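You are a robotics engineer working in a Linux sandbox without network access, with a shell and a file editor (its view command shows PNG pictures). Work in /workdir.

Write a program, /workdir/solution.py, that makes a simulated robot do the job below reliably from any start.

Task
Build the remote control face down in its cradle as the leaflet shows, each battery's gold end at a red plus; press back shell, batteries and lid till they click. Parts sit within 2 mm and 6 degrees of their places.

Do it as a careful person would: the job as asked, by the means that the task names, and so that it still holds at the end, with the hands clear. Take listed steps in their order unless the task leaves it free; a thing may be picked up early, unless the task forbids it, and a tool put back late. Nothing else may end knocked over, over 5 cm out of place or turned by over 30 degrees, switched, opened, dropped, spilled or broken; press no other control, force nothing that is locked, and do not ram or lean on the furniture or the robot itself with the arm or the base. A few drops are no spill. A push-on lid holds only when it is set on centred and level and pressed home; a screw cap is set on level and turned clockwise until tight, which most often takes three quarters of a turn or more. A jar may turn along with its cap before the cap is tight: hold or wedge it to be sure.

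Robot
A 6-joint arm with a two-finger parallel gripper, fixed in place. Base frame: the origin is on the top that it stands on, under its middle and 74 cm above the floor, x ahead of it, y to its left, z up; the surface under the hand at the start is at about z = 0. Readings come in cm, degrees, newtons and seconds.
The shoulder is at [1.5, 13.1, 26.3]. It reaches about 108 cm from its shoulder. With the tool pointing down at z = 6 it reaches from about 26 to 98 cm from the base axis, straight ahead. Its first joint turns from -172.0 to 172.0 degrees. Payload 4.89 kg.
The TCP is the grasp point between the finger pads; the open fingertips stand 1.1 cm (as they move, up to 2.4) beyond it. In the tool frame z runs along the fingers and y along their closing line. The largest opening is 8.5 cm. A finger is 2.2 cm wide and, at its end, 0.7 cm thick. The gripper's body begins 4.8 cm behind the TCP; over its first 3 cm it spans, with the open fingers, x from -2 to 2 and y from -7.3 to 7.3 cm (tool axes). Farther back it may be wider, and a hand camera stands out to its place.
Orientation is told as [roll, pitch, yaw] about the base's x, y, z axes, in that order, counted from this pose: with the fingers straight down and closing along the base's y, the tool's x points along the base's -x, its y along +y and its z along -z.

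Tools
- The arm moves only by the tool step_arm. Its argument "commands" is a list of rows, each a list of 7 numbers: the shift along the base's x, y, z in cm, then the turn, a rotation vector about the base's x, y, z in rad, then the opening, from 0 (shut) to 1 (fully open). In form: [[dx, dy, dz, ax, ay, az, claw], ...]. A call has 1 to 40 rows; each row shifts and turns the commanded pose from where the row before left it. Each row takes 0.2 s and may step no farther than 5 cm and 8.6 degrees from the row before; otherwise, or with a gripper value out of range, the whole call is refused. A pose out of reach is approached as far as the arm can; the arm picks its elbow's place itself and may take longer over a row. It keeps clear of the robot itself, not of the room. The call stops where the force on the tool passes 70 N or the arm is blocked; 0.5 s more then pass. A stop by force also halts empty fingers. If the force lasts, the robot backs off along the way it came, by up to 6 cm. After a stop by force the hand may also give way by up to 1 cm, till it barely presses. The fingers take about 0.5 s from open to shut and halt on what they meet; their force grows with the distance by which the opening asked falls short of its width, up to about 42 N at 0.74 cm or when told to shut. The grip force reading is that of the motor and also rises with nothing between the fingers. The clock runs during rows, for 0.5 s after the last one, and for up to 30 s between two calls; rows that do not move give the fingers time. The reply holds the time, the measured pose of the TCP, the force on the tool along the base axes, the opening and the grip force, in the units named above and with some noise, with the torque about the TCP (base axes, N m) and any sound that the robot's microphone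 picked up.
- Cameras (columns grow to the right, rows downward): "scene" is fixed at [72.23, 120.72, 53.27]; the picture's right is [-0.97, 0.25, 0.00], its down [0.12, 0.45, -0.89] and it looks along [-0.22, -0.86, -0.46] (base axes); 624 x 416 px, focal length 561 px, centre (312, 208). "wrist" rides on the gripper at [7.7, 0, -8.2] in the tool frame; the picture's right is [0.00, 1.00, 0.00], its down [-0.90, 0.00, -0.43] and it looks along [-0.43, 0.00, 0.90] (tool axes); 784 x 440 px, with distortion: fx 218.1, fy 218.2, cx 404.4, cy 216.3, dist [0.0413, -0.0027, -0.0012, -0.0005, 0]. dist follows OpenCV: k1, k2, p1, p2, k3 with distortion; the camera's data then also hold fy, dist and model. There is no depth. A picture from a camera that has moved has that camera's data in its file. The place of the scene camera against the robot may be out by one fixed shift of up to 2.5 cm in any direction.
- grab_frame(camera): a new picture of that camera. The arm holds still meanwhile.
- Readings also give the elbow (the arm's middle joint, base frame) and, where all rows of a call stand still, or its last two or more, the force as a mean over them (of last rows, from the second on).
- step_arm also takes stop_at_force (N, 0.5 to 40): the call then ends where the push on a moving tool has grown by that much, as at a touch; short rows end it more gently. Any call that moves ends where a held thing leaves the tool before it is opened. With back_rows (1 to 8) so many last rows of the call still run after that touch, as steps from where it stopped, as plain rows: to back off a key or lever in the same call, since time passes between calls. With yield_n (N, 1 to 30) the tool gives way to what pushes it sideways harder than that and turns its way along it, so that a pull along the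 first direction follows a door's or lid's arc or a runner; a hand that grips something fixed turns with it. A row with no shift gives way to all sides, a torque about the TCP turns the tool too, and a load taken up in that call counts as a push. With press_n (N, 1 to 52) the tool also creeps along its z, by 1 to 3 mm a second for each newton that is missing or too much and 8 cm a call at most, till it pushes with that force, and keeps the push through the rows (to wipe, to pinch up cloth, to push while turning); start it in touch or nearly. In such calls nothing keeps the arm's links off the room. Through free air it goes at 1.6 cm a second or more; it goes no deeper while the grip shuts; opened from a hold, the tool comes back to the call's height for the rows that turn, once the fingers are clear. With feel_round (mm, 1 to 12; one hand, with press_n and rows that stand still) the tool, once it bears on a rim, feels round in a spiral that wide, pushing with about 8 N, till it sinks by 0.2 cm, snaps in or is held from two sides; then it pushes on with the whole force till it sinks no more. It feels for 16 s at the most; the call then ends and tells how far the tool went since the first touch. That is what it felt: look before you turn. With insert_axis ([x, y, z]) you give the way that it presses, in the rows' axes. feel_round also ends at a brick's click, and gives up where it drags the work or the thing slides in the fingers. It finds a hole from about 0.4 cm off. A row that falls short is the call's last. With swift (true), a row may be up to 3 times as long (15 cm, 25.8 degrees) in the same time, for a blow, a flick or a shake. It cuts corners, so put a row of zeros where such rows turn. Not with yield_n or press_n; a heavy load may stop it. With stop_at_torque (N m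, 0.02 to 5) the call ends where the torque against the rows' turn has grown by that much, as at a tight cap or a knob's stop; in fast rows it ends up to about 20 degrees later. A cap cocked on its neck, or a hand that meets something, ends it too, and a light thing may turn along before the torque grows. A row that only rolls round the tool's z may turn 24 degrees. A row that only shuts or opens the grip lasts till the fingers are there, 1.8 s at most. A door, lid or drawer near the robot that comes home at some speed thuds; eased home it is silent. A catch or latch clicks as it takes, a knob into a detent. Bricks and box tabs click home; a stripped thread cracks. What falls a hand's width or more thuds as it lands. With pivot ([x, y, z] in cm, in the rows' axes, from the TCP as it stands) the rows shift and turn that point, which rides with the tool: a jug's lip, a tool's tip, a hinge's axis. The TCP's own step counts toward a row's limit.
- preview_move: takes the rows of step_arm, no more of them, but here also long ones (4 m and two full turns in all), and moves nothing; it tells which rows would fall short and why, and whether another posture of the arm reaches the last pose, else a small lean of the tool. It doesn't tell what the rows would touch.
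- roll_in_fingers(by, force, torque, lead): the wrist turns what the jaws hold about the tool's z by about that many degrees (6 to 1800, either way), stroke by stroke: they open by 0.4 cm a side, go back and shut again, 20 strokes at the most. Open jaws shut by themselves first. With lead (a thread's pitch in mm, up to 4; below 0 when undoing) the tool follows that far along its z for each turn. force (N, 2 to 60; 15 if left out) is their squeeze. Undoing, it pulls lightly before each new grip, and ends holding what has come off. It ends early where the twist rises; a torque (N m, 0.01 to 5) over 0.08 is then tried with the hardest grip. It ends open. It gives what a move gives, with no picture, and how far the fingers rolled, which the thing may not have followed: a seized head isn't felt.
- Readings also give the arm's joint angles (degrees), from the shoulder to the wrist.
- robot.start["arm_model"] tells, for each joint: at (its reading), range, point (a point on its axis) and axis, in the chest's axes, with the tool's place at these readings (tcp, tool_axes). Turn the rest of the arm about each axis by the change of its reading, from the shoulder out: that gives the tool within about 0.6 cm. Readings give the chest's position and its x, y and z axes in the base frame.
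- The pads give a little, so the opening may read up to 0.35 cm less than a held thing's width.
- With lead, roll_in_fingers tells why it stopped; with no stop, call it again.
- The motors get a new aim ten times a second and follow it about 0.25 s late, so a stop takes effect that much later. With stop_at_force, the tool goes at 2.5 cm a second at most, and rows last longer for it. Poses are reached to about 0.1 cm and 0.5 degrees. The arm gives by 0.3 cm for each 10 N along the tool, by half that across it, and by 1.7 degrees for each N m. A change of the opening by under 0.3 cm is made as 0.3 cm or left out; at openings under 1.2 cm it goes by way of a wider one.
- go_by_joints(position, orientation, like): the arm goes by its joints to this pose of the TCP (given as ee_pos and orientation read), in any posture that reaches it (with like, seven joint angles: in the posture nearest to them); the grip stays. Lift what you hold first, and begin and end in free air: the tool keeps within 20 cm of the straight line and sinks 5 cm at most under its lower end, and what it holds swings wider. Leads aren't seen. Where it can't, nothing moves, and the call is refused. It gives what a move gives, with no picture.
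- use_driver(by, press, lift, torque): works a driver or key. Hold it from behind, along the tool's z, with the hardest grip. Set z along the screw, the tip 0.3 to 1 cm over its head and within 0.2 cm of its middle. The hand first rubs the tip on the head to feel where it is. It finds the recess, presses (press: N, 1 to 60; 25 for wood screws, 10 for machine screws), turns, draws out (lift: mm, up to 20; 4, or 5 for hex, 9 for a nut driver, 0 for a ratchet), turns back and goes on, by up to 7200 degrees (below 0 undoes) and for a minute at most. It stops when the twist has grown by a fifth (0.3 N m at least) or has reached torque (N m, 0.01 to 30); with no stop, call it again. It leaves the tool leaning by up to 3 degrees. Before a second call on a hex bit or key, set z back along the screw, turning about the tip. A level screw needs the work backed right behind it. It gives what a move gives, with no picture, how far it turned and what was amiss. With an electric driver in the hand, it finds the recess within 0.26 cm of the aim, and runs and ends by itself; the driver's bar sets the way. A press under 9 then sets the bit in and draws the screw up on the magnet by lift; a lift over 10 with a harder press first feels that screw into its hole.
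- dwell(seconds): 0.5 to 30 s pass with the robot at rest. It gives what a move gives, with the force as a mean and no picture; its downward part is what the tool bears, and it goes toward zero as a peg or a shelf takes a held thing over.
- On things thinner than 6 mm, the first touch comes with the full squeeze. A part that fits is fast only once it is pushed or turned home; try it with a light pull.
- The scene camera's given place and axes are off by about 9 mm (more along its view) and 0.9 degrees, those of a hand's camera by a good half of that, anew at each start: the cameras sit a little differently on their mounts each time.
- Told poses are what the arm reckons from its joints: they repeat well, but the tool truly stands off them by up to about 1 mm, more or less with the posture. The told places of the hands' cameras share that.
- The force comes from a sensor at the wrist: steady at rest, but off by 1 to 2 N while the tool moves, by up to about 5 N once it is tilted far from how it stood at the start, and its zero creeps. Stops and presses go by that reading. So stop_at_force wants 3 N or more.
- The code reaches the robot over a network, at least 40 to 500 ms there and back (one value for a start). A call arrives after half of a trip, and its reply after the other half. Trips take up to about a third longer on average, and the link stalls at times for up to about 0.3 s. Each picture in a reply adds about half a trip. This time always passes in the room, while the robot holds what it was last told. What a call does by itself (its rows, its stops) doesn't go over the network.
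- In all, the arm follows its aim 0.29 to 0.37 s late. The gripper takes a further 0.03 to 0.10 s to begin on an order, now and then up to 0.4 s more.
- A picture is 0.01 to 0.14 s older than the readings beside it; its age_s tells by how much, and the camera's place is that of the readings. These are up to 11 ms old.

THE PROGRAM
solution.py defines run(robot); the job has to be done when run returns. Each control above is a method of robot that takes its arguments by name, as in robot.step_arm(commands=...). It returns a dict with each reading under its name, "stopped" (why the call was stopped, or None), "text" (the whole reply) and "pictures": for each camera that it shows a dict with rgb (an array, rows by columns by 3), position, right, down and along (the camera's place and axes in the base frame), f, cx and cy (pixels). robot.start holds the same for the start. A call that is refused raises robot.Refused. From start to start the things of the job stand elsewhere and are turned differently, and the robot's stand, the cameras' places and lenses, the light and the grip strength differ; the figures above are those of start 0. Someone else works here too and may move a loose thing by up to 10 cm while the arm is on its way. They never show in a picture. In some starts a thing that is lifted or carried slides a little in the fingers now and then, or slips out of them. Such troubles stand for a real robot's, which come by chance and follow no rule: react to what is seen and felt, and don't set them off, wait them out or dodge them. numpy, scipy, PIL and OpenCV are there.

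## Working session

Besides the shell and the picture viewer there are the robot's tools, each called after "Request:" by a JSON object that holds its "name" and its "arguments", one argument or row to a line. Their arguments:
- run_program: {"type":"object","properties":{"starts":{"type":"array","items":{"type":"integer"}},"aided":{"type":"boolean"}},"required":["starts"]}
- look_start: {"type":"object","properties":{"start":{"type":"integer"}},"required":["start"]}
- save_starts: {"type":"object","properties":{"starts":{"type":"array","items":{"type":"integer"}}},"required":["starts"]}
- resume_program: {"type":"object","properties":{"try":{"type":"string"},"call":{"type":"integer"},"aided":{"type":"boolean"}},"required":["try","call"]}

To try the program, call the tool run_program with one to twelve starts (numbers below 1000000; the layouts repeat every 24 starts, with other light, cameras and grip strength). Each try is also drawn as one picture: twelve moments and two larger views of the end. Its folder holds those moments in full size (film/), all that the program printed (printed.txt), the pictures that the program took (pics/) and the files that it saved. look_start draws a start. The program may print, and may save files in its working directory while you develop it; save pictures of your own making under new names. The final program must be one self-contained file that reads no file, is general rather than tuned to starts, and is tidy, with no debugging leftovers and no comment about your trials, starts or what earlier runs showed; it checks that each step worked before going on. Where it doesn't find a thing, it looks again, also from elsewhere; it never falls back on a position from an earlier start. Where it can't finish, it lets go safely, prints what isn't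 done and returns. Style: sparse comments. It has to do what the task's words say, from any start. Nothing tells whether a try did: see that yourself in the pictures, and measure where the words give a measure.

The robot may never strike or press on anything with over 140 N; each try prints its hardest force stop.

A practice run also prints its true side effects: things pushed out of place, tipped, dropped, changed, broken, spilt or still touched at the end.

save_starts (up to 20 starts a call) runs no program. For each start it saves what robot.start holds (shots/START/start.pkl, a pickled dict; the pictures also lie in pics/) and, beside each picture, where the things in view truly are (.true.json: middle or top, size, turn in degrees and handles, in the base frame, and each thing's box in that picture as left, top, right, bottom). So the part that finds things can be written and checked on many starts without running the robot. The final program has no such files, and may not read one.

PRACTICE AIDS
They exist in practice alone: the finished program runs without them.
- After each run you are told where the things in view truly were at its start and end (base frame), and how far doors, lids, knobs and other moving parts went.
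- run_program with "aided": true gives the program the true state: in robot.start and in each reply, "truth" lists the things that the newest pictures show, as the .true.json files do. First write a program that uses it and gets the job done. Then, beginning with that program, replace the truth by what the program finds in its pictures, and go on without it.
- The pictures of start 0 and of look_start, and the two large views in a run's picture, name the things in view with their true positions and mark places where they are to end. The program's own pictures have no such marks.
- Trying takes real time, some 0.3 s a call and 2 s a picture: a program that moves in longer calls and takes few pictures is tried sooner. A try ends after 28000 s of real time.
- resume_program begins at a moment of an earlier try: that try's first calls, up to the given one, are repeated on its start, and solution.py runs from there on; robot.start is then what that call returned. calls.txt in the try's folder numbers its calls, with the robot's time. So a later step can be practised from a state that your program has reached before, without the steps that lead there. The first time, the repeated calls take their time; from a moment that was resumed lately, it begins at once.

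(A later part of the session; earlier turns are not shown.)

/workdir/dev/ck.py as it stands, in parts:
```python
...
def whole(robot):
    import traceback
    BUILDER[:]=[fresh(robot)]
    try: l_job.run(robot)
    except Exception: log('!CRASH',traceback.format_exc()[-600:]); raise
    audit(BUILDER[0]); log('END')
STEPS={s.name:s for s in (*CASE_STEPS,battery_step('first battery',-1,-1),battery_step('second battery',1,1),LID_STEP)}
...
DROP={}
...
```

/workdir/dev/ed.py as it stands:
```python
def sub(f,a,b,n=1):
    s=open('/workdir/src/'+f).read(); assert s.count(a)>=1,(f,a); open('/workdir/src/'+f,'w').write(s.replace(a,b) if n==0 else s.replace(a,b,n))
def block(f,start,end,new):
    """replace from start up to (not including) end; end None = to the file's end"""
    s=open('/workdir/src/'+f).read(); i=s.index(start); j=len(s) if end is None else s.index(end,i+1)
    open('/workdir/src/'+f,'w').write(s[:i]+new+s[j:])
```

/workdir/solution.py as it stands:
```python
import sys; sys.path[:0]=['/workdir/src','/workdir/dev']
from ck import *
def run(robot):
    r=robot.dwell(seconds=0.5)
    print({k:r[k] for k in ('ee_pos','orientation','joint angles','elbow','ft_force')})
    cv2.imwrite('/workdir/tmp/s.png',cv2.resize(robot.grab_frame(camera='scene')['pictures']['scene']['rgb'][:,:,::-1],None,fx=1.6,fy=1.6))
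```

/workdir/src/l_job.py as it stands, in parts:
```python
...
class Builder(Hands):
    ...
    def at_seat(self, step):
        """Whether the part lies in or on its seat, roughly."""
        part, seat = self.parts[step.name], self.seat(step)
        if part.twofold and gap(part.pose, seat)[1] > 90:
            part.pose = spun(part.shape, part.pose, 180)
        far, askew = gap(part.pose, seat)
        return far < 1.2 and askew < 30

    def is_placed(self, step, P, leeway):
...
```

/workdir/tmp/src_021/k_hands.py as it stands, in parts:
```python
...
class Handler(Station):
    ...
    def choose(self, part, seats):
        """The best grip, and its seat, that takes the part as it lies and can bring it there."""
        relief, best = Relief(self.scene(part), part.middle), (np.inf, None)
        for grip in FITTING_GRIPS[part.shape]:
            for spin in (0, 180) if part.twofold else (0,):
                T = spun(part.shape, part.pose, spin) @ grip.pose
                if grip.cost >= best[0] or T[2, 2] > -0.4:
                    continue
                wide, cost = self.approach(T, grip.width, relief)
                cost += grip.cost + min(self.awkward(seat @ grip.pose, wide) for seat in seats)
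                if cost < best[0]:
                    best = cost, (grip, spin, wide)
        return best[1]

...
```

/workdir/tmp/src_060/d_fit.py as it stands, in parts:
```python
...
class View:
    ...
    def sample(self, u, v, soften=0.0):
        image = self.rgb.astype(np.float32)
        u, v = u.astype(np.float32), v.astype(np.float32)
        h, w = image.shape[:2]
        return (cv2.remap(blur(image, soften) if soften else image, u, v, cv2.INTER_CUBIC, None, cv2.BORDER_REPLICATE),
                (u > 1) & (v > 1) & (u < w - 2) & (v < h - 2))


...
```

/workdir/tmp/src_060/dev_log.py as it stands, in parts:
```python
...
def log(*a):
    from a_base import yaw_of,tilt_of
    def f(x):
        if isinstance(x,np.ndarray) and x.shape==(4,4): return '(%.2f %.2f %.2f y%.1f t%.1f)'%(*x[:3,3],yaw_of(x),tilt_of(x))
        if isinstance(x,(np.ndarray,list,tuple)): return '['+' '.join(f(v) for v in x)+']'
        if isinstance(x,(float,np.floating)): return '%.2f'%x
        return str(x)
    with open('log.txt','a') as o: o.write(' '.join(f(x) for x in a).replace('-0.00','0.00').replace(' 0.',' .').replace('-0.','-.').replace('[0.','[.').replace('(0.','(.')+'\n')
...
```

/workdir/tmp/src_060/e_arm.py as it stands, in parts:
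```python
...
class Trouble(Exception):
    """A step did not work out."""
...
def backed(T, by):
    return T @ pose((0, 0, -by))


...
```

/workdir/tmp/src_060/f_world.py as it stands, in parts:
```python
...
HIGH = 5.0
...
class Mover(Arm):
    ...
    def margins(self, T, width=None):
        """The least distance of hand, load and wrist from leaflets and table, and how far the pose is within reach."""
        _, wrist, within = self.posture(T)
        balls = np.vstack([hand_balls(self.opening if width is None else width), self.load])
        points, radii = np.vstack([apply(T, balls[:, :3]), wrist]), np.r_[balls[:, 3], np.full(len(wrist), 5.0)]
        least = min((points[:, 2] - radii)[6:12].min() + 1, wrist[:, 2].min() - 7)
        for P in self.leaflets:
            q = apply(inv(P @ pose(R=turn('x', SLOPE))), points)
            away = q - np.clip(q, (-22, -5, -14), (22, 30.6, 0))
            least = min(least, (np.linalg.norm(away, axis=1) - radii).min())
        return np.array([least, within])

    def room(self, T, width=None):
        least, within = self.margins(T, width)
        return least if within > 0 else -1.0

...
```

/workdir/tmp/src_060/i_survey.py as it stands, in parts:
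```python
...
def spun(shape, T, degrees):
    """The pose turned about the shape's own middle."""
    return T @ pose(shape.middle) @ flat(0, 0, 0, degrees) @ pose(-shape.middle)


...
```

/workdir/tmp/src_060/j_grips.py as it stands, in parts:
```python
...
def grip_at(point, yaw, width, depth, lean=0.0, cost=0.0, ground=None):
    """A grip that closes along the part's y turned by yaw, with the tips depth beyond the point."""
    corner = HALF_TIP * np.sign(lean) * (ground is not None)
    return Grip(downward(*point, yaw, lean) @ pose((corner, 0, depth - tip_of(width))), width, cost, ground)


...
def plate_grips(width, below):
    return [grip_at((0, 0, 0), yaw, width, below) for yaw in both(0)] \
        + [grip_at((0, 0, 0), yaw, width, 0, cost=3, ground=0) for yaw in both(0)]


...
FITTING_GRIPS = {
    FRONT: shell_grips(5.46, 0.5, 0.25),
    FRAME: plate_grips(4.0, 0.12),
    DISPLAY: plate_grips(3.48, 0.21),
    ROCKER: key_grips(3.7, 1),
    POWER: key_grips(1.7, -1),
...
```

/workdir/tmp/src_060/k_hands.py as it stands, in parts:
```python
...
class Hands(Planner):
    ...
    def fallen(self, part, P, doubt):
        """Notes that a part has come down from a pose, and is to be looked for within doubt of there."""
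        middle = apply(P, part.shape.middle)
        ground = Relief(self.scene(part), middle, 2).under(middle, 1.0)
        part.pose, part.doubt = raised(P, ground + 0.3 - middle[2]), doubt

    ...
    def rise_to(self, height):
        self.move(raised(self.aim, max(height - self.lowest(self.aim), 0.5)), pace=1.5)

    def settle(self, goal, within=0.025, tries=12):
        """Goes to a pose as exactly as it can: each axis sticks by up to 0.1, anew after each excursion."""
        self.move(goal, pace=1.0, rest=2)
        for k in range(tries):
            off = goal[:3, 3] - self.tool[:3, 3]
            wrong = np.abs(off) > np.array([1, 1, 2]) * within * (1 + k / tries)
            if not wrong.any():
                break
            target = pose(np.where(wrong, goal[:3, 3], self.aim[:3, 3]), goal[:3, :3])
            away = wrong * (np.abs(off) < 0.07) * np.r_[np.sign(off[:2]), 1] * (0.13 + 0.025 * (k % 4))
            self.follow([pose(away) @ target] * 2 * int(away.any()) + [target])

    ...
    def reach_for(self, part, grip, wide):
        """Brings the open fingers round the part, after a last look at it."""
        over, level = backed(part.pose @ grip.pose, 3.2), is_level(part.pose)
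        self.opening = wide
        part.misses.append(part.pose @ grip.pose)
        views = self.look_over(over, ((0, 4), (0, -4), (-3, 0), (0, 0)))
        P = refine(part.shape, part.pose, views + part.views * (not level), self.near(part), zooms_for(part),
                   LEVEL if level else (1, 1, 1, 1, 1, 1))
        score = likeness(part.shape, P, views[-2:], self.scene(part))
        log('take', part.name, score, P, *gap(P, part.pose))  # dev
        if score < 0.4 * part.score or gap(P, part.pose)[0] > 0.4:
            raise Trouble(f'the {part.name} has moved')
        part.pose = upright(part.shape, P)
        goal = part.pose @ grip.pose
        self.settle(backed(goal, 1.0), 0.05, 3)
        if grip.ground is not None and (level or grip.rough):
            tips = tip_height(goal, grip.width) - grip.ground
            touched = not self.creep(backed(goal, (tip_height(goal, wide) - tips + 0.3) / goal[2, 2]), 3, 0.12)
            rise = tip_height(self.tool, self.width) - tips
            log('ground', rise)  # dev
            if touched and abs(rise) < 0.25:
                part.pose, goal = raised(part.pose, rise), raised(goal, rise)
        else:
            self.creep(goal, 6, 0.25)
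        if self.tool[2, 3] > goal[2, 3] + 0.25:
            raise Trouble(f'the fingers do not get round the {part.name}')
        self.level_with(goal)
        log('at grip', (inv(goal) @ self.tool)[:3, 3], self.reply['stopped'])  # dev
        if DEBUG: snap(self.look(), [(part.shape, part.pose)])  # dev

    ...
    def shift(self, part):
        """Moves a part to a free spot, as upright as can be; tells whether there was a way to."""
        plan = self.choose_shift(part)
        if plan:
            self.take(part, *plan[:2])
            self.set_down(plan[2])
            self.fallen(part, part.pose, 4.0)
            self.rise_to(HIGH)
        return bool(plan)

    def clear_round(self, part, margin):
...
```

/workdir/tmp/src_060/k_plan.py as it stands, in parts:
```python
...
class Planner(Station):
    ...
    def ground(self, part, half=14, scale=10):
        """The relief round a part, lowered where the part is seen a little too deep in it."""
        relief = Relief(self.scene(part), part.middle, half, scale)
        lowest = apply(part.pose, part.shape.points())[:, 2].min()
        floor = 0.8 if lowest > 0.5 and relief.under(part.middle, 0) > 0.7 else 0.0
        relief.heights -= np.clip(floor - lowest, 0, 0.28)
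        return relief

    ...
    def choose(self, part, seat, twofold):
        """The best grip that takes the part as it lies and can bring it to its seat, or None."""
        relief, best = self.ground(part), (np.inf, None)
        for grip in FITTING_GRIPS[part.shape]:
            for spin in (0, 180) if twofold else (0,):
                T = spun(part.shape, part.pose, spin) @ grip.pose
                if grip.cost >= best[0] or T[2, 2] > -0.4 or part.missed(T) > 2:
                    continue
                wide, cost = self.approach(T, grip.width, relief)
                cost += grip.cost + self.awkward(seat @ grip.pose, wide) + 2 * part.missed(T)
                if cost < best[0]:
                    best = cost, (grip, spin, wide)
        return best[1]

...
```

```bash
cd /workdir; sed -n 1,45p src/i_survey.py; PYTHONPATH=dev python3 - <<'E'
from ed import *
sub('l_job.py','''        if part.twofold and gap(part.pose, seat)[1] > 90:
            part.pose = spun(part.shape, part.pose, 180)
        far, askew = gap(part.pose, seat)
        return far < 1.2 and askew < 30
''','''        for spin in (0, 180) if part.twofold else (0,):
            P = spun(part.shape, part.pose, spin)
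            far, askew = gap(P, seat)
            if far < 1.2 and askew < 30:
                part.pose = P
                return True
        return False
''')
sub('j_grips.py',"[grip_at((0, 0, 0), yaw, width, 0, cost=3, ground=0) for","[grip_at((0, 0, 0.03), yaw, width, 0, cost=3, ground=0) for")
sub('f_world.py',"wrist[:, 2].min() - 7)","wrist[:, 2].min() - 9.5)")
sub('k_hands.py','''        goal = part.pose @ grip.pose
        self.settle(backed(goal, 1.0), 0.05, 3)
''','''        goal = part.pose @ grip.pose
        if self.room(goal) < 0.2:
            raise Trouble(f'there is no room to grip the {part.name} this way')
        self.settle(backed(goal, 1.0), 0.05, 3)
''')
sub('k_hands.py','''        for k in range(tries):
            off = goal''','''        for k in range(tries):
            if self.reply['stopped']:
                raise Trouble('the arm has met something')
            off = goal''')
sub('k_hands.py','''            self.fallen(part, part.pose, 4.0)
            self.rise_to(HIGH)
''','''            self.fallen(part, part.pose, 4.0)
            part.shifts += 1
            self.rise_to(HIGH)
''')
sub('k_plan.py','''        relief, best = self.ground(part), (np.inf, None)
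        for grip in FITTING_GRIPS[part.shape]:
            for spin''','''        relief, best = self.ground(part), (np.inf, None)
        relief.heights -= np.interp(part.shifts, (1, 5), (0, 0.2))  # ever less fussy where moving it has not helped
        for grip in FITTING_GRIPS[part.shape]:
            for spin''')
E
```

```text
from h_station import *  # dev


# ---------------------------------------------------------------- finding the parts

class Part:
    """A loose part. girth: size of its blot of colour; height: of its middle, mostly; tips: how it may lie tilted;
    stand: the board and the place on it that are meant for it."""

    def __init__(self, name, shape, girth, height, twofold=False, tips=(), stand=None):
        self.name, self.shape, self.girth, self.height, self.twofold = name, shape, girth, height, twofold
        self.tips, self.stand = [turn('xy', t) for t in tips], stand
        self.radius = np.linalg.norm(shape.high - shape.middle)
        self.pose, self.score, self.doubt, self.seated = None, 0.0, 1.5, False
        self.sightings, self.views, self.misses = [], [], []

    @property
    def middle(self):
        return apply(self.pose, self.shape.middle)

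    def missed(self, T):
        """How often the tool has failed at about this pose."""
        return sum(far < 0.7 and angle < 25 for far, angle in (gap(T, P) for P in self.misses))

    def turns(self, rests=()):
        step = np.clip(28 / self.radius, 3, 15)
        return spins(step, 0, 180 if self.twofold else 360) + [S @ R for R in rests for S in spins(step)]


def all_parts():
    rolls = [(0, a) for a in (90, 180, 30, 60, 120, 150)]
    pitches = [(a, 0) for a in (90, 30, 60, 135)]
    tilts = [(0, 180), (12, 0), (-12, 0), (0, 15), (0, -15), (0, 30), (0, -30)]
    return {p.name: p for p in (
        Part('filter', FILTER, 2.5, 0.8, True),
        Part('circuit board', BOARD, 2.0, 2.0, tips=tilts, stand=(0, -5.14, 3.0)),
        Part('battery lid', LID, 1.3, 1.7, tips=tilts, stand=(0, 5.0, 5.74)),
        Part('front shell', FRONT, 2.5, 1.2, tips=tilts[1:]),
        Part('back shell', BACK, 2.5, 0.8, tips=tilts[1:]),
        Part('display', DISPLAY, 1.3, 1.7, tips=tilts, stand=(1, -5.16, -2.05)),
        Part('display frame', FRAME, 1.7, 1.7, True, tilts, stand=(1, -5.16, 5.44)),
        Part('key mat', MAT, 1.8, 0.7, tips=tilts),
        Part('rocker', ROCKER, 0.8, 0.7, True, rolls + [(20, 0)]),
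        Part('power key', POWER, 0.6, 0.7, True, rolls + pitches + [(30, 30), (30, -30)]),
        Part('infrared window', WINDOW, 0.6, 0.8, True, pitches + [(180, 0), (0, 25)]),
```

```bash
cd /workdir; PYTHONPATH=dev python3 - <<'E'
from ed import *
sub('i_survey.py',"self.sightings, self.views, self.misses = [], [], []","self.sightings, self.views, self.misses, self.shifts = [], [], [], 0")
E
dev/R 069_start129 'display' 'rocker'
```

```text
== checkpoint display call 147
```

Request:
{"name": "resume_program", "arguments": {
  "try": "069_start129",
  "call": 147,
  "aided": true
}}

```text
start 129: the program ran to its end; ended at 496 s after 132 calls; force stops 0; side effects: none; picture: runs/071_start129/film.png
truly, at the start (base frame, cm): front shell middle [52.2, 42.3, 1.5], turned -116.0 degrees; display frame middle [72.2, 36.6, 1.7], turned -143.0 degrees; display middle [67.4, 42.3, 1.7], turned -138.0 degrees; key mat middle [36.3, 30.9, 0.4], turned -28.0 degrees; temperature rocker middle [64.5, 5.3, 0.4], turned 159.0 degrees; power key middle [52.9, 37.4, 1.2], turned 89.0 degrees; infrared window middle [34.3, 1.9, 0.6], turned 111.0 degrees; circuit board middle [53.2, 9.5, 2.1], turned -137.0 degrees; back shell middle [82.2, 50.7, 0.8], turned 44.0 degrees; black battery middle [57.2, -1.3, 0.5], turned 103.0 degrees; black battery middle [41.6, -5.7, 0.5], turned -115.0 degrees; battery lid middle [48.0, 0.3, 1.7], turned -135.0 degrees
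truly, at the end (base frame, cm): front shell middle [59.4, 19.9, 2.2], turned -135.0 degrees; display frame middle [62.9, 16.3, 2.0], turned -135.0 degrees; display middle [63.0, 16.3, 2.1], turned -135.0 degrees; key mat middle [36.3, 30.9, 0.4], turned -28.0 degrees; temperature rocker middle [61.3, 20.4, 1.8], turned -135.0 degrees; power key middle [53.0, 37.4, 1.2], turned 89.0 degrees; infrared window middle [34.3, 1.9, 0.6], turned 111.0 degrees; circuit board middle [53.2, 9.5, 2.1], turned -137.0 degrees; back shell middle [82.2, 50.7, 0.8], turned 44.0 degrees; black battery middle [57.2, -1.3, 0.5], turned 103.0 degrees; black battery middle [41.6, -5.7, 0.5], turned -115.0 degrees; battery lid middle [48.0, 0.3, 1.7], turned -135.0 degrees; parts board middle [64.7, 37.5, 0.8], turned -140.0 degrees; parts board middle [47.4, 8.0, 0.8], turned -135.0 degrees; remote control leaflet middle [81.7, 1.3, 13.3], turned -138.0 degrees; clogged filter middle [32.8, -5.2, 0.8], turned -45.0 degrees
```

```bash
cd /workdir; dev/L 071 | cut -c1-140
```

```text
== checkpoint display call 147
inspect display .85 (67.35 42.39 1.36 y-138.3 t0.4) # 1
take display .84 (67.34 42.38 1.35 y-138.3 t0.0) .01 .07
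at grip [.00 -.01 .00] None
gripped 3.48 3.48 17.60 [.00 -.10 .70]
lost (64.11 23.79 3.72 y-135.1 t0.0)
!TROUBLE the display has slipped out
inspect display .85 (64.06 22.21 .95 y-129.9 t9.7) # 2
shift 2.73 [(64.80 23.08 3.18 y60.3 t180.0) (42.97 43.21 2.52 y45.2 t175.0) (42.30 42.54 .20 y-134.6 t4.8)]
take display .83 (64.06 22.20 .94 y-129.6 t9.1) .01 .72
ground -.18
at grip [-.04 -.08 .02] None
gripped 3.48 3.49 17.90 [.10 .00 .20]
inspect display .91 (42.35 42.47 -.15 y-134.7 t0.2) # 3
take display .89 (42.33 42.49 -.17 y-134.6 t0.0) .03 .07
ground -.06
at grip [.00 .03 .03] None
gripped 3.43 3.48 17.00 [-.30 .00 .10]
hold .54 [.00 .00 -.38] [-.06 .06 .00] 3.43 16.80 # 4
put (-.05 .03 .25 y0.0 t0.2) [.30 .20 2.50]
sighted .81 (-.04 .04 .00 y-.1 t0.0) # 5
touch .01
== checkpoint rocker call 240
inspect rocker .69 (64.41 5.33 -.09 y-21.6 t0.9) # 6
take rocker .66 (64.34 5.35 -.09 y158.6 t0.0) .07 .08
ground -.09
at grip [-.05 .01 .03] None
gripped 3.65 3.70 6.40 [.40 -.10 .40]
hold .21 [.00 .01 .58] [-.06 -.01 .00] 3.65 6.90 # 7
put (.00 .00 .88 y0.0 t0.2) [.20 .40 .20]
sighted .57 (-.06 .01 .00 y0.3 t0.0) # 8
touch .04
```

```bash
cd /workdir; cat dev/build.py; python3 dev/build.py; wc -l solution.py; grep -n -i -E 'log\(|snap\(|dev|debug' solution.py | head
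```

```text
#!/usr/bin/env python3
"""Concatenates src into solution.py (or the given path)."""
import re,sys
names='a_base b_shape c_parts d_fit e_arm f_world g_find h_station i_survey j_grips k_plan k_hands l_job'.split()
text='\n\n'.join('\n'.join(l for l in open(f'/workdir/src/{n}.py').read().split('\n') if not l.endswith('# dev')).strip('\n')+'\n' for n in names)
text=re.sub(r'\n{4,}','\n\n\n',text)
compile(text,'solution.py','exec')
open(sys.argv[1] if len(sys.argv)>1 else '/workdir/solution.py','w').write(text); print(len(text.split('\n')),'lines; longest',max(map(len,text.split('\n'))))
1973 lines; longest 125
1972 solution.py
755:    return cv2.transform(np.log(np.maximum(image, 0) + 6), OPPONENT)
772:    return 3 * np.log1p(total(d * d) / 5) + np.float32(np.log(bright * hue * hue))
```

Request:
{"name": "run_program", "arguments": {
  "starts": [153,157]
}}

```text
start 153: the program ran to its end; ended at 1001 s after 636 calls; force stops 0; side effects: none; picture: runs/072_start153/film.png
truly, at the start (base frame, cm): front shell middle [52.2, 42.3, 1.5], turned -116.0 degrees; display frame middle [72.2, 36.6, 1.7], turned -143.0 degrees; display middle [67.4, 42.3, 1.7], turned -138.0 degrees; key mat middle [36.3, 31.0, 0.4], turned -28.0 degrees; temperature rocker middle [64.5, 5.3, 0.4], turned 159.0 degrees; power key middle [52.9, 37.4, 1.2], turned 89.0 degrees; infrared window middle [34.3, 1.9, 0.6], turned 111.0 degrees; circuit board middle [53.2, 9.5, 2.1], turned -137.0 degrees; back shell middle [82.2, 50.7, 0.8], turned 44.0 degrees; black battery middle [57.2, -1.3, 0.5], turned 103.0 degrees; black battery middle [41.6, -5.7, 0.5], turned -115.0 degrees; battery lid middle [48.0, 0.4, 1.7], turned -135.0 degrees; parts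 board middle [64.7, 37.5, 0.8], turned -140.0 degrees; parts board middle [47.4, 8.0, 0.8], turned -135.0 degrees; remote control leaflet middle [81.7, 1.3, 13.3], turned -138.0 degrees
truly, at the end (base frame, cm): front shell middle [59.4, 19.9, 2.2], turned -135.0 degrees; back shell middle [59.4, 19.9, 3.0], turned -135.0 degrees; battery lid middle [56.2, 23.0, 3.7], turned -135.0 degrees; parts board middle [64.7, 37.5, 0.8], turned -140.0 degrees; parts board middle [47.4, 8.0, 0.8], turned -135.0 degrees; remote control leaflet middle [81.7, 1.3, 13.3], turned -138.0 degrees; clogged filter middle [32.8, -5.2, 0.8], turned -45.0 degrees
The remote control is built.

start 157: the program ran to its end; ended at 1027 s after 621 calls; force stops 0; side effects: none; picture: runs/072_start157/film.png
truly, at the start (base frame, cm): front shell middle [60.0, 25.2, 2.1], turned 39.0 degrees; display frame middle [75.2, 25.5, 1.7], turned -140.0 degrees; display middle [70.1, 30.9, 1.7], turned -135.0 degrees; key mat middle [38.9, 25.4, 0.4], turned 171.0 degrees; temperature rocker middle [79.8, 22.6, 0.7], turned 135.0 degrees; power key middle [61.8, 41.3, 0.4], turned 31.0 degrees; infrared window middle [42.4, 0.0, 1.4], turned -79.0 degrees; circuit board middle [55.3, 2.8, 2.1], turned -135.0 degrees; back shell middle [75.9, 46.0, 0.8], turned 10.0 degrees; black battery middle [34.1, 15.8, 0.5], turned 141.0 degrees; black battery middle [44.7, -15.3, 0.5], turned -75.0 degrees; battery lid middle [50.4, -6.5, 1.7], turned -133.0 degrees; parts board middle [67.7, 25.9, 0.8], turned -137.0 degrees; parts board middle [49.6, 1.1, 0.8], turned -133.0 degrees
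truly, at the end (base frame, cm): front shell middle [55.8, 16.3, 2.2], turned -135.0 degrees; back shell middle [55.8, 16.3, 3.0], turned -135.0 degrees; battery lid middle [52.7, 19.5, 3.7], turned -135.0 degrees; parts board middle [67.7, 25.9, 0.8], turned -137.0 degrees; parts board middle [49.6, 1.1, 0.8], turned -133.0 degrees; remote control leaflet middle [73.1, -7.5, 13.3], turned -134.0 degrees; clogged filter middle [29.3, -8.8, 0.8], turned -45.0 degrees
The remote control is built.
```

View /workdir/runs/072_start157/film.png

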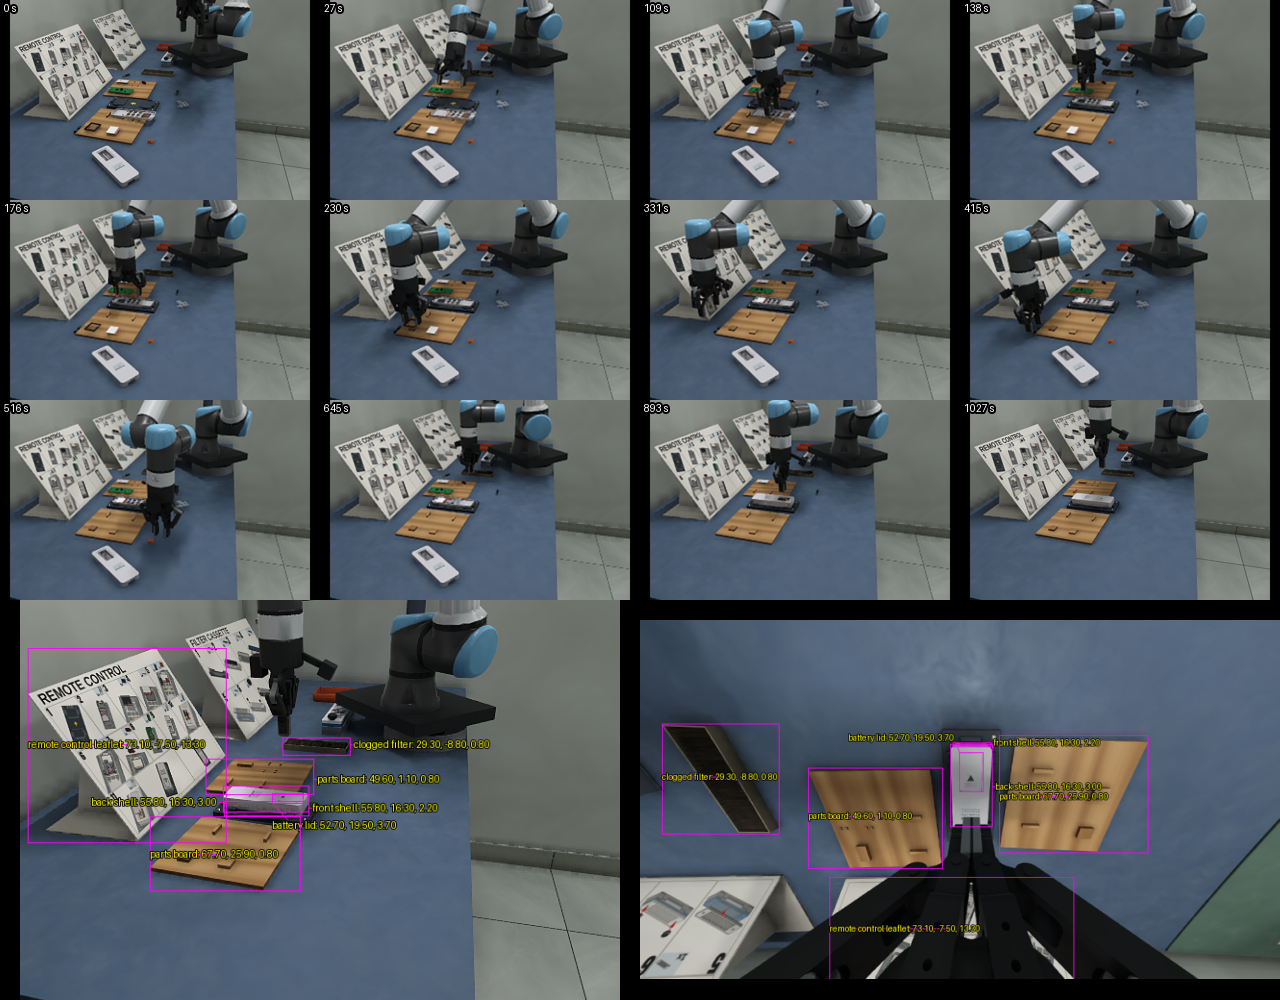

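```bash
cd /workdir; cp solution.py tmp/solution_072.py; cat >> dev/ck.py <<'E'

def stress(robot,n=3):
    """whole run with n injected drops"""
    import random
    rnd=random.Random(str(robot.start['ee_pos'])+str(robot.start['pictures']['wrist']['rgb'][::50,::50].sum()))
    for name in rnd.sample(list(STEPS),n): DROP[name]=[rnd.choice((rnd.random(),rnd.random(),0.9))]
    log('DROP',DROP); whole(robot)
E
printf "import sys; sys.path[:0]=['/workdir/src','/workdir/dev']\nfrom ck import *\ndef run(robot):\n    stress(robot)\n" > solution.py; rm -rf runs/04[0-9]_*/pics runs/05[0-9]_*/pics; df -h . | tail -1
```

```text
/dev/vda        252G   35G   47G  43% /
```

Request:
{"name": "run_program", "arguments": {
  "starts": [144,145,146,147,148,149,150,151,152,154,155,156],
  "aided": true
}}

```text
start 144: the program ran to its end; ended at 1381 s after 860 calls; force stops 0; side effects: none; picture: runs/073_start144/film.png
truly, at the start (base frame, cm): front shell middle [54.9, 52.3, 0.6], turned 115.0 degrees; display frame middle [75.5, 41.1, 1.7], turned -138.0 degrees; display middle [70.2, 46.4, 1.7], turned -133.0 degrees; key mat middle [49.6, -0.7, 0.4], turned -86.0 degrees; temperature rocker middle [45.6, 42.7, 0.4], turned -23.0 degrees; power key middle [86.7, 50.7, 0.4], turned 141.0 degrees; infrared window middle [29.1, 20.0, 0.6], turned 19.0 degrees; circuit board middle [50.6, 15.6, 2.1], turned -144.0 degrees; back shell middle [74.5, 57.9, 0.8], turned -119.0 degrees; black battery middle [40.7, 15.6, 1.5], turned 28.0 degrees; black battery middle [34.6, 29.8, 0.5], turned 65.0 degrees; battery lid middle [44.3, 7.2, 1.7], turned -142.0 degrees; remote control leaflet middle [76.6, 12.1, 13.3], turned -129.0 degrees; parts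 board middle [44.7, 14.8, 0.8], turned -142.0 degrees; clogged filter middle [29.3, 5.4, 0.8], turned -45.0 degrees; parts board middle [68.0, 41.3, 0.8], turned -135.0 degrees
truly, at the end (base frame, cm): front shell middle [55.8, 30.5, 2.2], turned -135.0 degrees; back shell middle [55.8, 30.5, 3.0], turned -135.0 degrees; battery lid middle [52.6, 33.7, 3.7], turned -136.0 degrees; parts board middle [68.0, 41.3, 0.8], turned -135.0 degrees; parts board middle [44.8, 14.8, 0.8], turned -142.0 degrees; remote control leaflet middle [76.6, 12.1, 13.3], turned -129.0 degrees; clogged filter middle [29.3, 5.4, 0.8], turned -45.0 degrees
The remote control is built.

start 145: the program ran to its end; ended at 1408 s after 788 calls; force stops 0; side effects: none; picture: runs/073_start145/film.png
truly, at the start (base frame, cm): front shell middle [79.0, -22.9, 1.2], turned 162.0 degrees; display frame middle [73.2, -22.5, 1.7], turned 173.0 degrees; display middle [73.8, -15.0, 1.7], turned 178.0 degrees; key mat middle [23.9, -22.4, 0.9], turned 14.0 degrees; temperature rocker middle [49.7, -5.6, 0.4], turned -84.0 degrees; power key middle [54.6, 2.7, 0.4], turned -95.0 degrees; infrared window middle [58.3, -1.3, 0.6], turned -159.0 degrees; circuit board middle [38.8, -17.5, 2.1], turned -170.0 degrees; back shell middle [92.0, -10.8, 0.8], turned 171.0 degrees; black battery middle [30.2, -15.3, 1.5], turned -168.0 degrees; black battery middle [24.5, -32.4, 0.5], turned -178.0 degrees; battery lid middle [29.5, -22.4, 1.7], turned -168.0 degrees; remote control leaflet middle [52.1, -47.7, 13.3], turned 175.0 degrees; clogged filter middle [14.5, -16.9, 0.8], turned -90.0 degrees; parts board middle [33.1, -15.6, 0.8], turned -168.0 degrees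; filter cassette leaflet middle [-8.0, -46.3, 13.3], turned 180.0 degrees
truly, at the end (base frame, cm): front shell middle [51.0, -17.9, 2.2], turned 180.0 degrees; back shell middle [51.0, -17.9, 3.0], turned 180.0 degrees; battery lid middle [51.0, -13.5, 3.7], turned -180.0 degrees; parts board middle [68.4, -16.6, 0.8], turned 176.0 degrees; parts board middle [33.2, -15.6, 0.8], turned -168.0 degrees; remote control leaflet middle [52.1, -47.7, 13.3], turned 175.0 degrees; clogged filter middle [14.5, -16.9, 0.8], turned -90.0 degrees
The remote control is built.

start 146: the program ran to its end; ended at 1173 s after 688 calls; force stops 0; side effects: none; picture: runs/073_start146/film.png
truly, at the start (base frame, cm): front shell middle [64.5, 31.0, 2.0], turned 64.0 degrees; display frame middle [75.9, 25.7, 1.7], turned -142.0 degrees; display middle [71.0, 31.3, 1.8], turned -137.0 degrees; key mat middle [47.7, 36.6, 0.4], turned -173.0 degrees; temperature rocker middle [56.9, 23.9, 0.9], turned 124.0 degrees; power key middle [65.9, 25.9, 1.2], turned 57.0 degrees; infrared window middle [41.9, 23.8, 0.6], turned 24.0 degrees; circuit board middle [51.0, 2.7, 2.1], turned -140.0 degrees; back shell middle [78.5, 42.9, 0.8], turned 58.0 degrees; black battery middle [30.8, 13.1, 0.5], turned -132.0 degrees; black battery middle [34.3, 3.1, 1.3], turned -103.0 degrees; battery lid middle [45.3, -6.2, 1.7], turned -138.0 degrees; parts board middle [68.4, 26.4, 0.8], turned -139.0 degrees; parts board middle [45.1, 1.4, 0.8], turned -138.0 degrees; remote control leaflet middle [69.0, -10.1, 13.3], turned -144.0 degrees
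truly, at the end (base frame, cm): front shell middle [55.8, 16.3, 2.2], turned -135.0 degrees; back shell middle [55.8, 16.3, 3.0], turned -135.0 degrees; battery lid middle [52.7, 19.5, 3.7], turned -135.0 degrees; parts board middle [68.4, 26.4, 0.8], turned -139.0 degrees; parts board middle [45.1, 1.4, 0.8], turned -138.0 degrees; remote control leaflet middle [69.0, -10.1, 13.3], turned -144.0 degrees; clogged filter middle [29.3, -8.8, 0.8], turned -45.0 degrees
The remote control is built.

start 147: the program ran to its end; ended at 1521 s after 864 calls; force stops 0; side effects: none; picture: runs/073_start147/film.png
truly, at the start (base frame, cm): front shell middle [83.5, 38.6, 2.0], turned -136.0 degrees; display frame middle [79.5, 33.0, 1.7], turned -136.0 degrees; display middle [74.0, 38.1, 1.7], turned -131.0 degrees; key mat middle [51.2, 37.8, 0.4], turned -136.0 degrees; temperature rocker middle [59.3, 46.6, 0.4], turned 153.0 degrees; power key middle [78.7, 21.4, 0.4], turned 42.0 degrees; infrared window middle [44.1, 27.5, 0.6], turned 62.0 degrees; circuit board middle [52.3, 5.9, 2.1], turned -132.0 degrees; back shell middle [90.0, 44.2, 0.8], turned -44.0 degrees; black battery middle [31.0, 17.3, 0.5], turned 98.0 degrees; black battery middle [38.4, 0.9, 1.4], turned -118.0 degrees; battery lid middle [47.9, -3.7, 1.7], turned -130.0 degrees
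truly, at the end (base frame, cm): front shell middle [59.3, 19.8, 2.2], turned -135.0 degrees; back shell middle [59.3, 19.8, 3.0], turned -135.0 degrees; battery lid middle [56.2, 23.0, 3.7], turned -135.0 degrees; parts board middle [71.8, 32.9, 0.8], turned -133.0 degrees; parts board middle [46.7, 3.8, 0.8], turned -130.0 degrees; remote control leaflet middle [80.9, 1.3, 13.3], turned -126.0 degrees; clogged filter middle [32.8, -5.2, 0.8], turned -45.0 degrees
The remote control is built.

start 148: the program ran to its end; ended at 1424 s after 751 calls; force stops 0; side effects: none; picture: runs/073_start148/film.png
truly, at the start (base frame, cm): front shell middle [47.6, 42.9, 1.1], turned 127.0 degrees; display frame middle [78.8, 31.5, 1.7], turned -138.0 degrees; display middle [73.5, 36.8, 1.7], turned -133.0 degrees; key mat middle [43.7, 35.2, 0.4], turned -121.0 degrees; temperature rocker middle [67.1, 24.2, 1.2], turned 33.0 degrees; power key middle [68.3, 43.7, 0.8], turned -105.0 degrees; infrared window middle [35.8, 17.0, 0.6], turned -83.0 degrees; circuit board middle [53.5, 9.0, 2.1], turned -138.0 degrees; back shell middle [86.9, 46.8, 0.8], turned -89.0 degrees; black battery middle [38.6, 23.2, 0.5], turned 82.0 degrees; black battery middle [31.1, 25.8, 0.5], turned 171.0 degrees; battery lid middle [48.1, -0.1, 1.7], turned -136.0 degrees; parts board middle [71.2, 31.7, 0.8], turned -135.0 degrees; parts board middle [47.7, 7.6, 0.8], turned -136.0 degrees
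truly, at the end (base frame, cm): front shell middle [59.4, 19.9, 2.3], turned -135.0 degrees; back shell middle [59.4, 19.9, 3.1], turned -135.0 degrees; battery lid middle [56.2, 23.0, 3.8], turned -135.0 degrees; parts board middle [71.2, 31.8, 0.8], turned -135.0 degrees; parts board middle [47.7, 7.6, 0.8], turned -136.0 degrees; remote control leaflet middle [84.4, 6.7, 13.3], turned -120.0 degrees; clogged filter middle [32.8, -5.2, 0.8], turned -45.0 degrees
The remote control is built.

start 149: the program ran to its end; ended at 3433 s after 1922 calls; force stops 0; side effects: none; picture: runs/073_start149/film.png
truly, at the start (base frame, cm): front shell middle [43.3, 48.5, 1.0], turned -142.0 degrees; display frame middle [67.3, 41.9, 1.7], turned -134.0 degrees; display middle [61.7, 46.9, 1.7], turned -129.0 degrees; key mat middle [39.8, 32.0, 0.4], turned 144.0 degrees; temperature rocker middle [83.7, 28.3, 0.4], turned 107.0 degrees; power key middle [68.6, 18.2, 0.4], turned 165.0 degrees; infrared window middle [35.3, 22.3, 0.6], turned -11.0 degrees; circuit board middle [52.9, 10.5, 2.1], turned -125.0 degrees; back shell middle [87.7, 43.7, 0.8], turned -91.0 degrees; black battery middle [38.9, 10.6, 1.3], turned 126.0 degrees; black battery middle [32.7, 31.6, 0.5], turned -130.0 degrees; battery lid middle [49.7, 0.5, 1.7], turned -123.0 degrees; parts board middle [59.8, 41.6, 0.8], turned -131.0 degrees
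truly, at the end (base frame, cm): front shell middle [55.8, 23.4, 2.2], turned -135.0 degrees; back shell middle [55.8, 23.4, 3.0], turned -135.0 degrees; black battery middle [52.2, 26.0, 3.2], turned -136.0 degrees; black battery middle [53.0, 27.2, 3.1], turned 46.0 degrees; battery lid middle [49.7, 0.5, 1.7], turned -123.0 degrees; parts board middle [59.8, 41.6, 0.8], turned -131.0 degrees; parts board middle [47.6, 7.8, 0.8], turned -123.0 degrees
/workdir/src/i_survey.py:93: RuntimeWarning: Mean of empty slice.
  rests[i] += np.log1p(total(rest * rest)[patch.inner] / 60).mean()
  ret = ret.dtype.type(ret / rcount)
Stopped: the second battery does not go in. Not built in: battery lid, second battery.

start 150: the program ran to its end; ended at 1826 s after 841 calls; force stops 0; side effects: none; picture: runs/073_start150/film.png
truly, at the start (base frame, cm): front shell middle [79.4, 51.9, 2.2], turned -159.0 degrees; display frame middle [75.2, 35.1, 1.7], turned -138.0 degrees; display middle [69.9, 40.4, 1.7], turned -133.0 degrees; key mat middle [23.4, 26.1, 0.4], turned 71.0 degrees; temperature rocker middle [51.6, 38.9, 0.4], turned -84.0 degrees; power key middle [54.3, 54.2, 0.4], turned 20.0 degrees; infrared window middle [39.1, 30.4, 0.6], turned -89.0 degrees; circuit board middle [49.7, 13.0, 2.1], turned -137.0 degrees; back shell middle [84.7, 45.8, 0.8], turned -126.0 degrees; black battery middle [39.2, 8.9, 1.3], turned 141.0 degrees; black battery middle [35.3, 1.0, 0.5], turned -124.0 degrees; battery lid middle [44.5, 3.9, 1.7], turned -135.0 degrees; remote control leaflet middle [64.2, -2.5, 13.3], turned -127.0 degrees; parts board middle [43.9, 11.5, 0.8], turned -135.0 degrees; clogged filter middle [29.3, -1.7, 0.8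], turned -45.0 degrees; black thumb nut middle [19.4, -9.5, 5.0], turned -135.0 degrees
truly, at the end (base frame, cm): front shell middle [55.8, 23.4, 2.2], turned -135.0 degrees; back shell middle [55.8, 23.4, 3.0], turned -135.0 degrees; battery lid middle [52.7, 26.6, 3.7], turned -135.0 degrees; parts board middle [67.7, 35.3, 0.8], turned -135.0 degrees; parts board middle [43.9, 11.5, 0.8], turned -135.0 degrees; remote control leaflet middle [64.2, -2.5, 13.3], turned -127.0 degrees; clogged filter middle [29.3, -1.7, 0.8], turned -45.0 degrees
/workdir/src/i_survey.py:93: RuntimeWarning: Mean of empty slice.
  rests[i] += np.log1p(total(rest * rest)[patch.inner] / 60).mean()
  ret = ret.dtype.type(ret / rcount)
The remote control is built.

start 151: the program ran to its end; ended at 1610 s after 888 calls; force stops 0; side effects: none; picture: runs/073_start151/film.png
truly, at the start (base frame, cm): front shell middle [57.3, 24.2, 2.2], turned 127.0 degrees; display frame middle [71.7, 31.5, 1.7], turned -138.0 degrees; display middle [66.4, 36.8, 1.7], turned -133.0 degrees; key mat middle [30.4, 23.7, 0.4], turned -46.0 degrees; temperature rocker middle [43.6, 36.5, 0.4], turned -42.0 degrees; power key middle [45.3, 44.0, 0.4], turned -99.0 degrees; infrared window middle [46.8, -0.8, 0.6], turned 45.0 degrees; circuit board middle [46.1, 9.5, 2.1], turned -137.0 degrees; back shell middle [84.2, 43.9, 0.8], turned -55.0 degrees; black battery middle [36.3, 12.1, 1.3], turned -61.0 degrees; black battery middle [37.6, -8.9, 0.5], turned -38.0 degrees; battery lid middle [40.9, 0.4, 1.7], turned -135.0 degrees; remote control leaflet middle [63.7, -3.6, 13.3], turned -140.0 degrees; parts board middle [40.4, 8.0, 0.8], turned -135.0 degrees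; clogged filter middle [25.7, -5.2, 0.8], turned -45.0 degrees; filter cassette leaflet middle [30.6, -41.9, 13.3], turned -135.0 degrees
truly, at the end (base frame, cm): front shell middle [52.3, 19.9, 2.2], turned -135.0 degrees; back shell middle [52.3, 19.9, 3.0], turned -135.0 degrees; battery lid middle [49.1, 23.0, 3.7], turned -135.0 degrees; parts board middle [64.1, 31.8, 0.8], turned -135.0 degrees; parts board middle [40.4, 8.0, 0.8], turned -135.0 degrees; remote control leaflet middle [63.7, -3.6, 13.3], turned -140.0 degrees; clogged filter middle [25.7, -5.2, 0.8], turned -45.0 degrees
The remote control is built.

start 152: the program ran to its end; ended at 1337 s after 688 calls; force stops 0; side effects: none; picture: runs/073_start152/film.png
truly, at the start (base frame, cm): front shell middle [81.3, 43.3, 2.2], turned -111.0 degrees; display frame middle [71.3, 38.3, 1.7], turned -133.0 degrees; display middle [65.5, 43.2, 1.7], turned -128.0 degrees; key mat middle [28.8, 25.9, 0.4], turned 121.0 degrees; temperature rocker middle [43.4, 37.5, 0.4], turned 75.0 degrees; power key middle [56.9, 31.8, 1.2], turned 51.0 degrees; infrared window middle [33.9, 1.7, 0.6], turned 86.0 degrees; circuit board middle [44.6, 18.4, 2.1], turned -136.0 degrees; back shell middle [80.1, 48.5, 0.8], turned -150.0 degrees; black battery middle [36.2, 15.5, 1.5], turned -134.0 degrees; black battery middle [17.2, 21.7, 0.5], turned 91.0 degrees; battery lid middle [39.5, 9.2, 1.7], turned -134.0 degrees; remote control leaflet middle [63.9, 0.0, 13.3], turned -128.0 degrees; clogged filter middle [25.7, 1.8, 0.8], turned -45.0 degrees; parts board middle [38.9, 16.8, 0.8], turned -134.0 degrees; filter cassette leaflet middle [30.6, -34.8, 13.3], turned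 -135.0 degrees
truly, at the end (base frame, cm): front shell middle [52.3, 26.9, 2.2], turned -135.0 degrees; back shell middle [52.3, 26.9, 3.0], turned -135.0 degrees; battery lid middle [49.1, 30.1, 3.7], turned -135.0 degrees; parts board middle [63.7, 37.9, 0.8], turned -130.0 degrees; parts board middle [38.9, 16.8, 0.8], turned -134.0 degrees; remote control leaflet middle [63.9, 0.0, 13.3], turned -128.0 degrees; clogged filter middle [25.7, 1.8, 0.8], turned -45.0 degrees
The remote control is built.

start 154: the program ran to its end; ended at 1187 s after 729 calls; force stops 0; side effects: none; picture: runs/073_start154/film.png
truly, at the start (base frame, cm): front shell middle [71.3, 51.1, 2.2], turned 154.0 degrees; display frame middle [70.8, 31.8, 1.7], turned -147.0 degrees; display middle [66.4, 37.9, 1.7], turned -142.0 degrees; key mat middle [36.1, 15.1, 1.2], turned -17.0 degrees; temperature rocker middle [62.4, 14.1, 0.4], turned -49.0 degrees; power key middle [62.3, 31.7, 1.2], turned -57.0 degrees; infrared window middle [30.6, 22.2, 0.6], turned -174.0 degrees; circuit board middle [46.1, 9.5, 2.1], turned -137.0 degrees; back shell middle [75.4, 48.5, 0.8], turned -115.0 degrees; black battery middle [37.7, 6.7, 1.5], turned -135.0 degrees; black battery middle [54.8, -11.4, 0.5], turned 85.0 degrees; battery lid middle [40.9, 0.3, 1.7], turned -135.0 degrees
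truly, at the end (base frame, cm): front shell middle [52.3, 19.8, 2.2], turned -135.0 degrees; back shell middle [52.3, 19.8, 3.0], turned -135.0 degrees; battery lid middle [49.1, 23.0, 3.7], turned -135.0 degrees; parts board middle [40.4, 8.0, 0.8], turned -135.0 degrees; parts board middle [63.3, 33.2, 0.8], turned -144.0 degrees; remote control leaflet middle [78.4, 7.3, 13.3], turned -133.0 degrees; clogged filter middle [25.7, -5.2, 0.8], turned -45.0 degrees
The remote control is built.

start 155: the program ran to its end; ended at 1405 s after 798 calls; force stops 0; side effects: none; picture: runs/073_start155/film.png
truly, at the start (base frame, cm): front shell middle [75.4, 54.1, 2.2], turned -56.0 degrees; display frame middle [76.4, 32.7, 1.7], turned -135.0 degrees; display middle [70.8, 37.7, 1.7], turned -130.0 degrees; key mat middle [41.9, 17.1, 1.2], turned -136.0 degrees; temperature rocker middle [62.8, 43.6, 0.4], turned 136.0 degrees; power key middle [84.8, 44.7, 0.4], turned 14.0 degrees; infrared window middle [47.8, -5.6, 0.6], turned -3.0 degrees; circuit board middle [48.7, 10.1, 2.1], turned -138.0 degrees; back shell middle [69.3, 55.6, 0.8], turned -101.0 degrees; black battery middle [44.1, 28.0, 0.5], turned -168.0 degrees; black battery middle [22.8, 17.1, 0.5], turned 149.0 degrees; battery lid middle [43.4, 1.0, 1.7], turned -136.0 degrees; clogged filter middle [29.3, -1.7, 0.8], turned -45.0 degrees; parts board middle [42.9, 8.6, 0.8], turned -136.0 degrees; black thumb nut middle [19.4, -9.5, 5.0], turned -135.0 degrees; filter cassette leaflet middle [34.1, -38.4, 13.3], turned -135.0 degrees
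truly, at the end (base frame, cm): front shell middle [55.8, 23.4, 2.2], turned -135.0 degrees; back shell middle [55.8, 23.4, 3.0], turned -135.0 degrees; battery lid middle [52.7, 26.6, 3.7], turned -135.0 degrees; parts board middle [68.8, 32.5, 0.8], turned -132.0 degrees; parts board middle [42.9, 8.7, 0.8], turned -136.0 degrees; remote control leaflet middle [74.0, -0.7, 13.3], turned -128.0 degrees; clogged filter middle [29.3, -1.7, 0.8], turned -45.0 degrees
The remote control is built.

start 156: the program ran to its end; ended at 1331 s after 810 calls; force stops 0; side effects: none; picture: runs/073_start156/film.png
truly, at the start (base frame, cm): front shell middle [40.4, 28.7, 0.6], turned 97.0 degrees; display frame middle [75.2, 28.0, 1.7], turned -138.0 degrees; display middle [69.9, 33.3, 1.7], turned -133.0 degrees; key mat middle [45.5, 16.5, 1.2], turned -20.0 degrees; temperature rocker middle [88.0, 30.4, 0.4], turned -176.0 degrees; power key middle [52.8, 12.1, 0.4], turned 34.0 degrees; infrared window middle [41.4, 23.7, 0.6], turned 87.0 degrees; circuit board middle [49.7, 6.0, 2.1], turned -137.0 degrees; back shell middle [72.8, 52.1, 0.8], turned 101.0 degrees; black battery middle [34.0, 4.6, 1.3], turned -31.0 degrees; black battery middle [30.9, -1.9, 0.5], turned -171.0 degrees; battery lid middle [44.5, -3.2, 1.7], turned -135.0 degrees
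truly, at the end (base frame, cm): front shell middle [55.8, 16.3, 2.2], turned -135.0 degrees; back shell middle [55.8, 16.3, 3.0], turned -135.0 degrees; battery lid middle [52.7, 19.5, 3.7], turned -135.0 degrees; parts board middle [43.9, 4.4, 0.8], turned -135.0 degrees; parts board middle [67.7, 28.2, 0.8], turned -135.0 degrees; remote control leaflet middle [79.4, 0.1, 13.3], turned -121.0 degrees; clogged filter middle [29.3, -8.8, 0.8], turned -45.0 degrees
The remote control is built.
```

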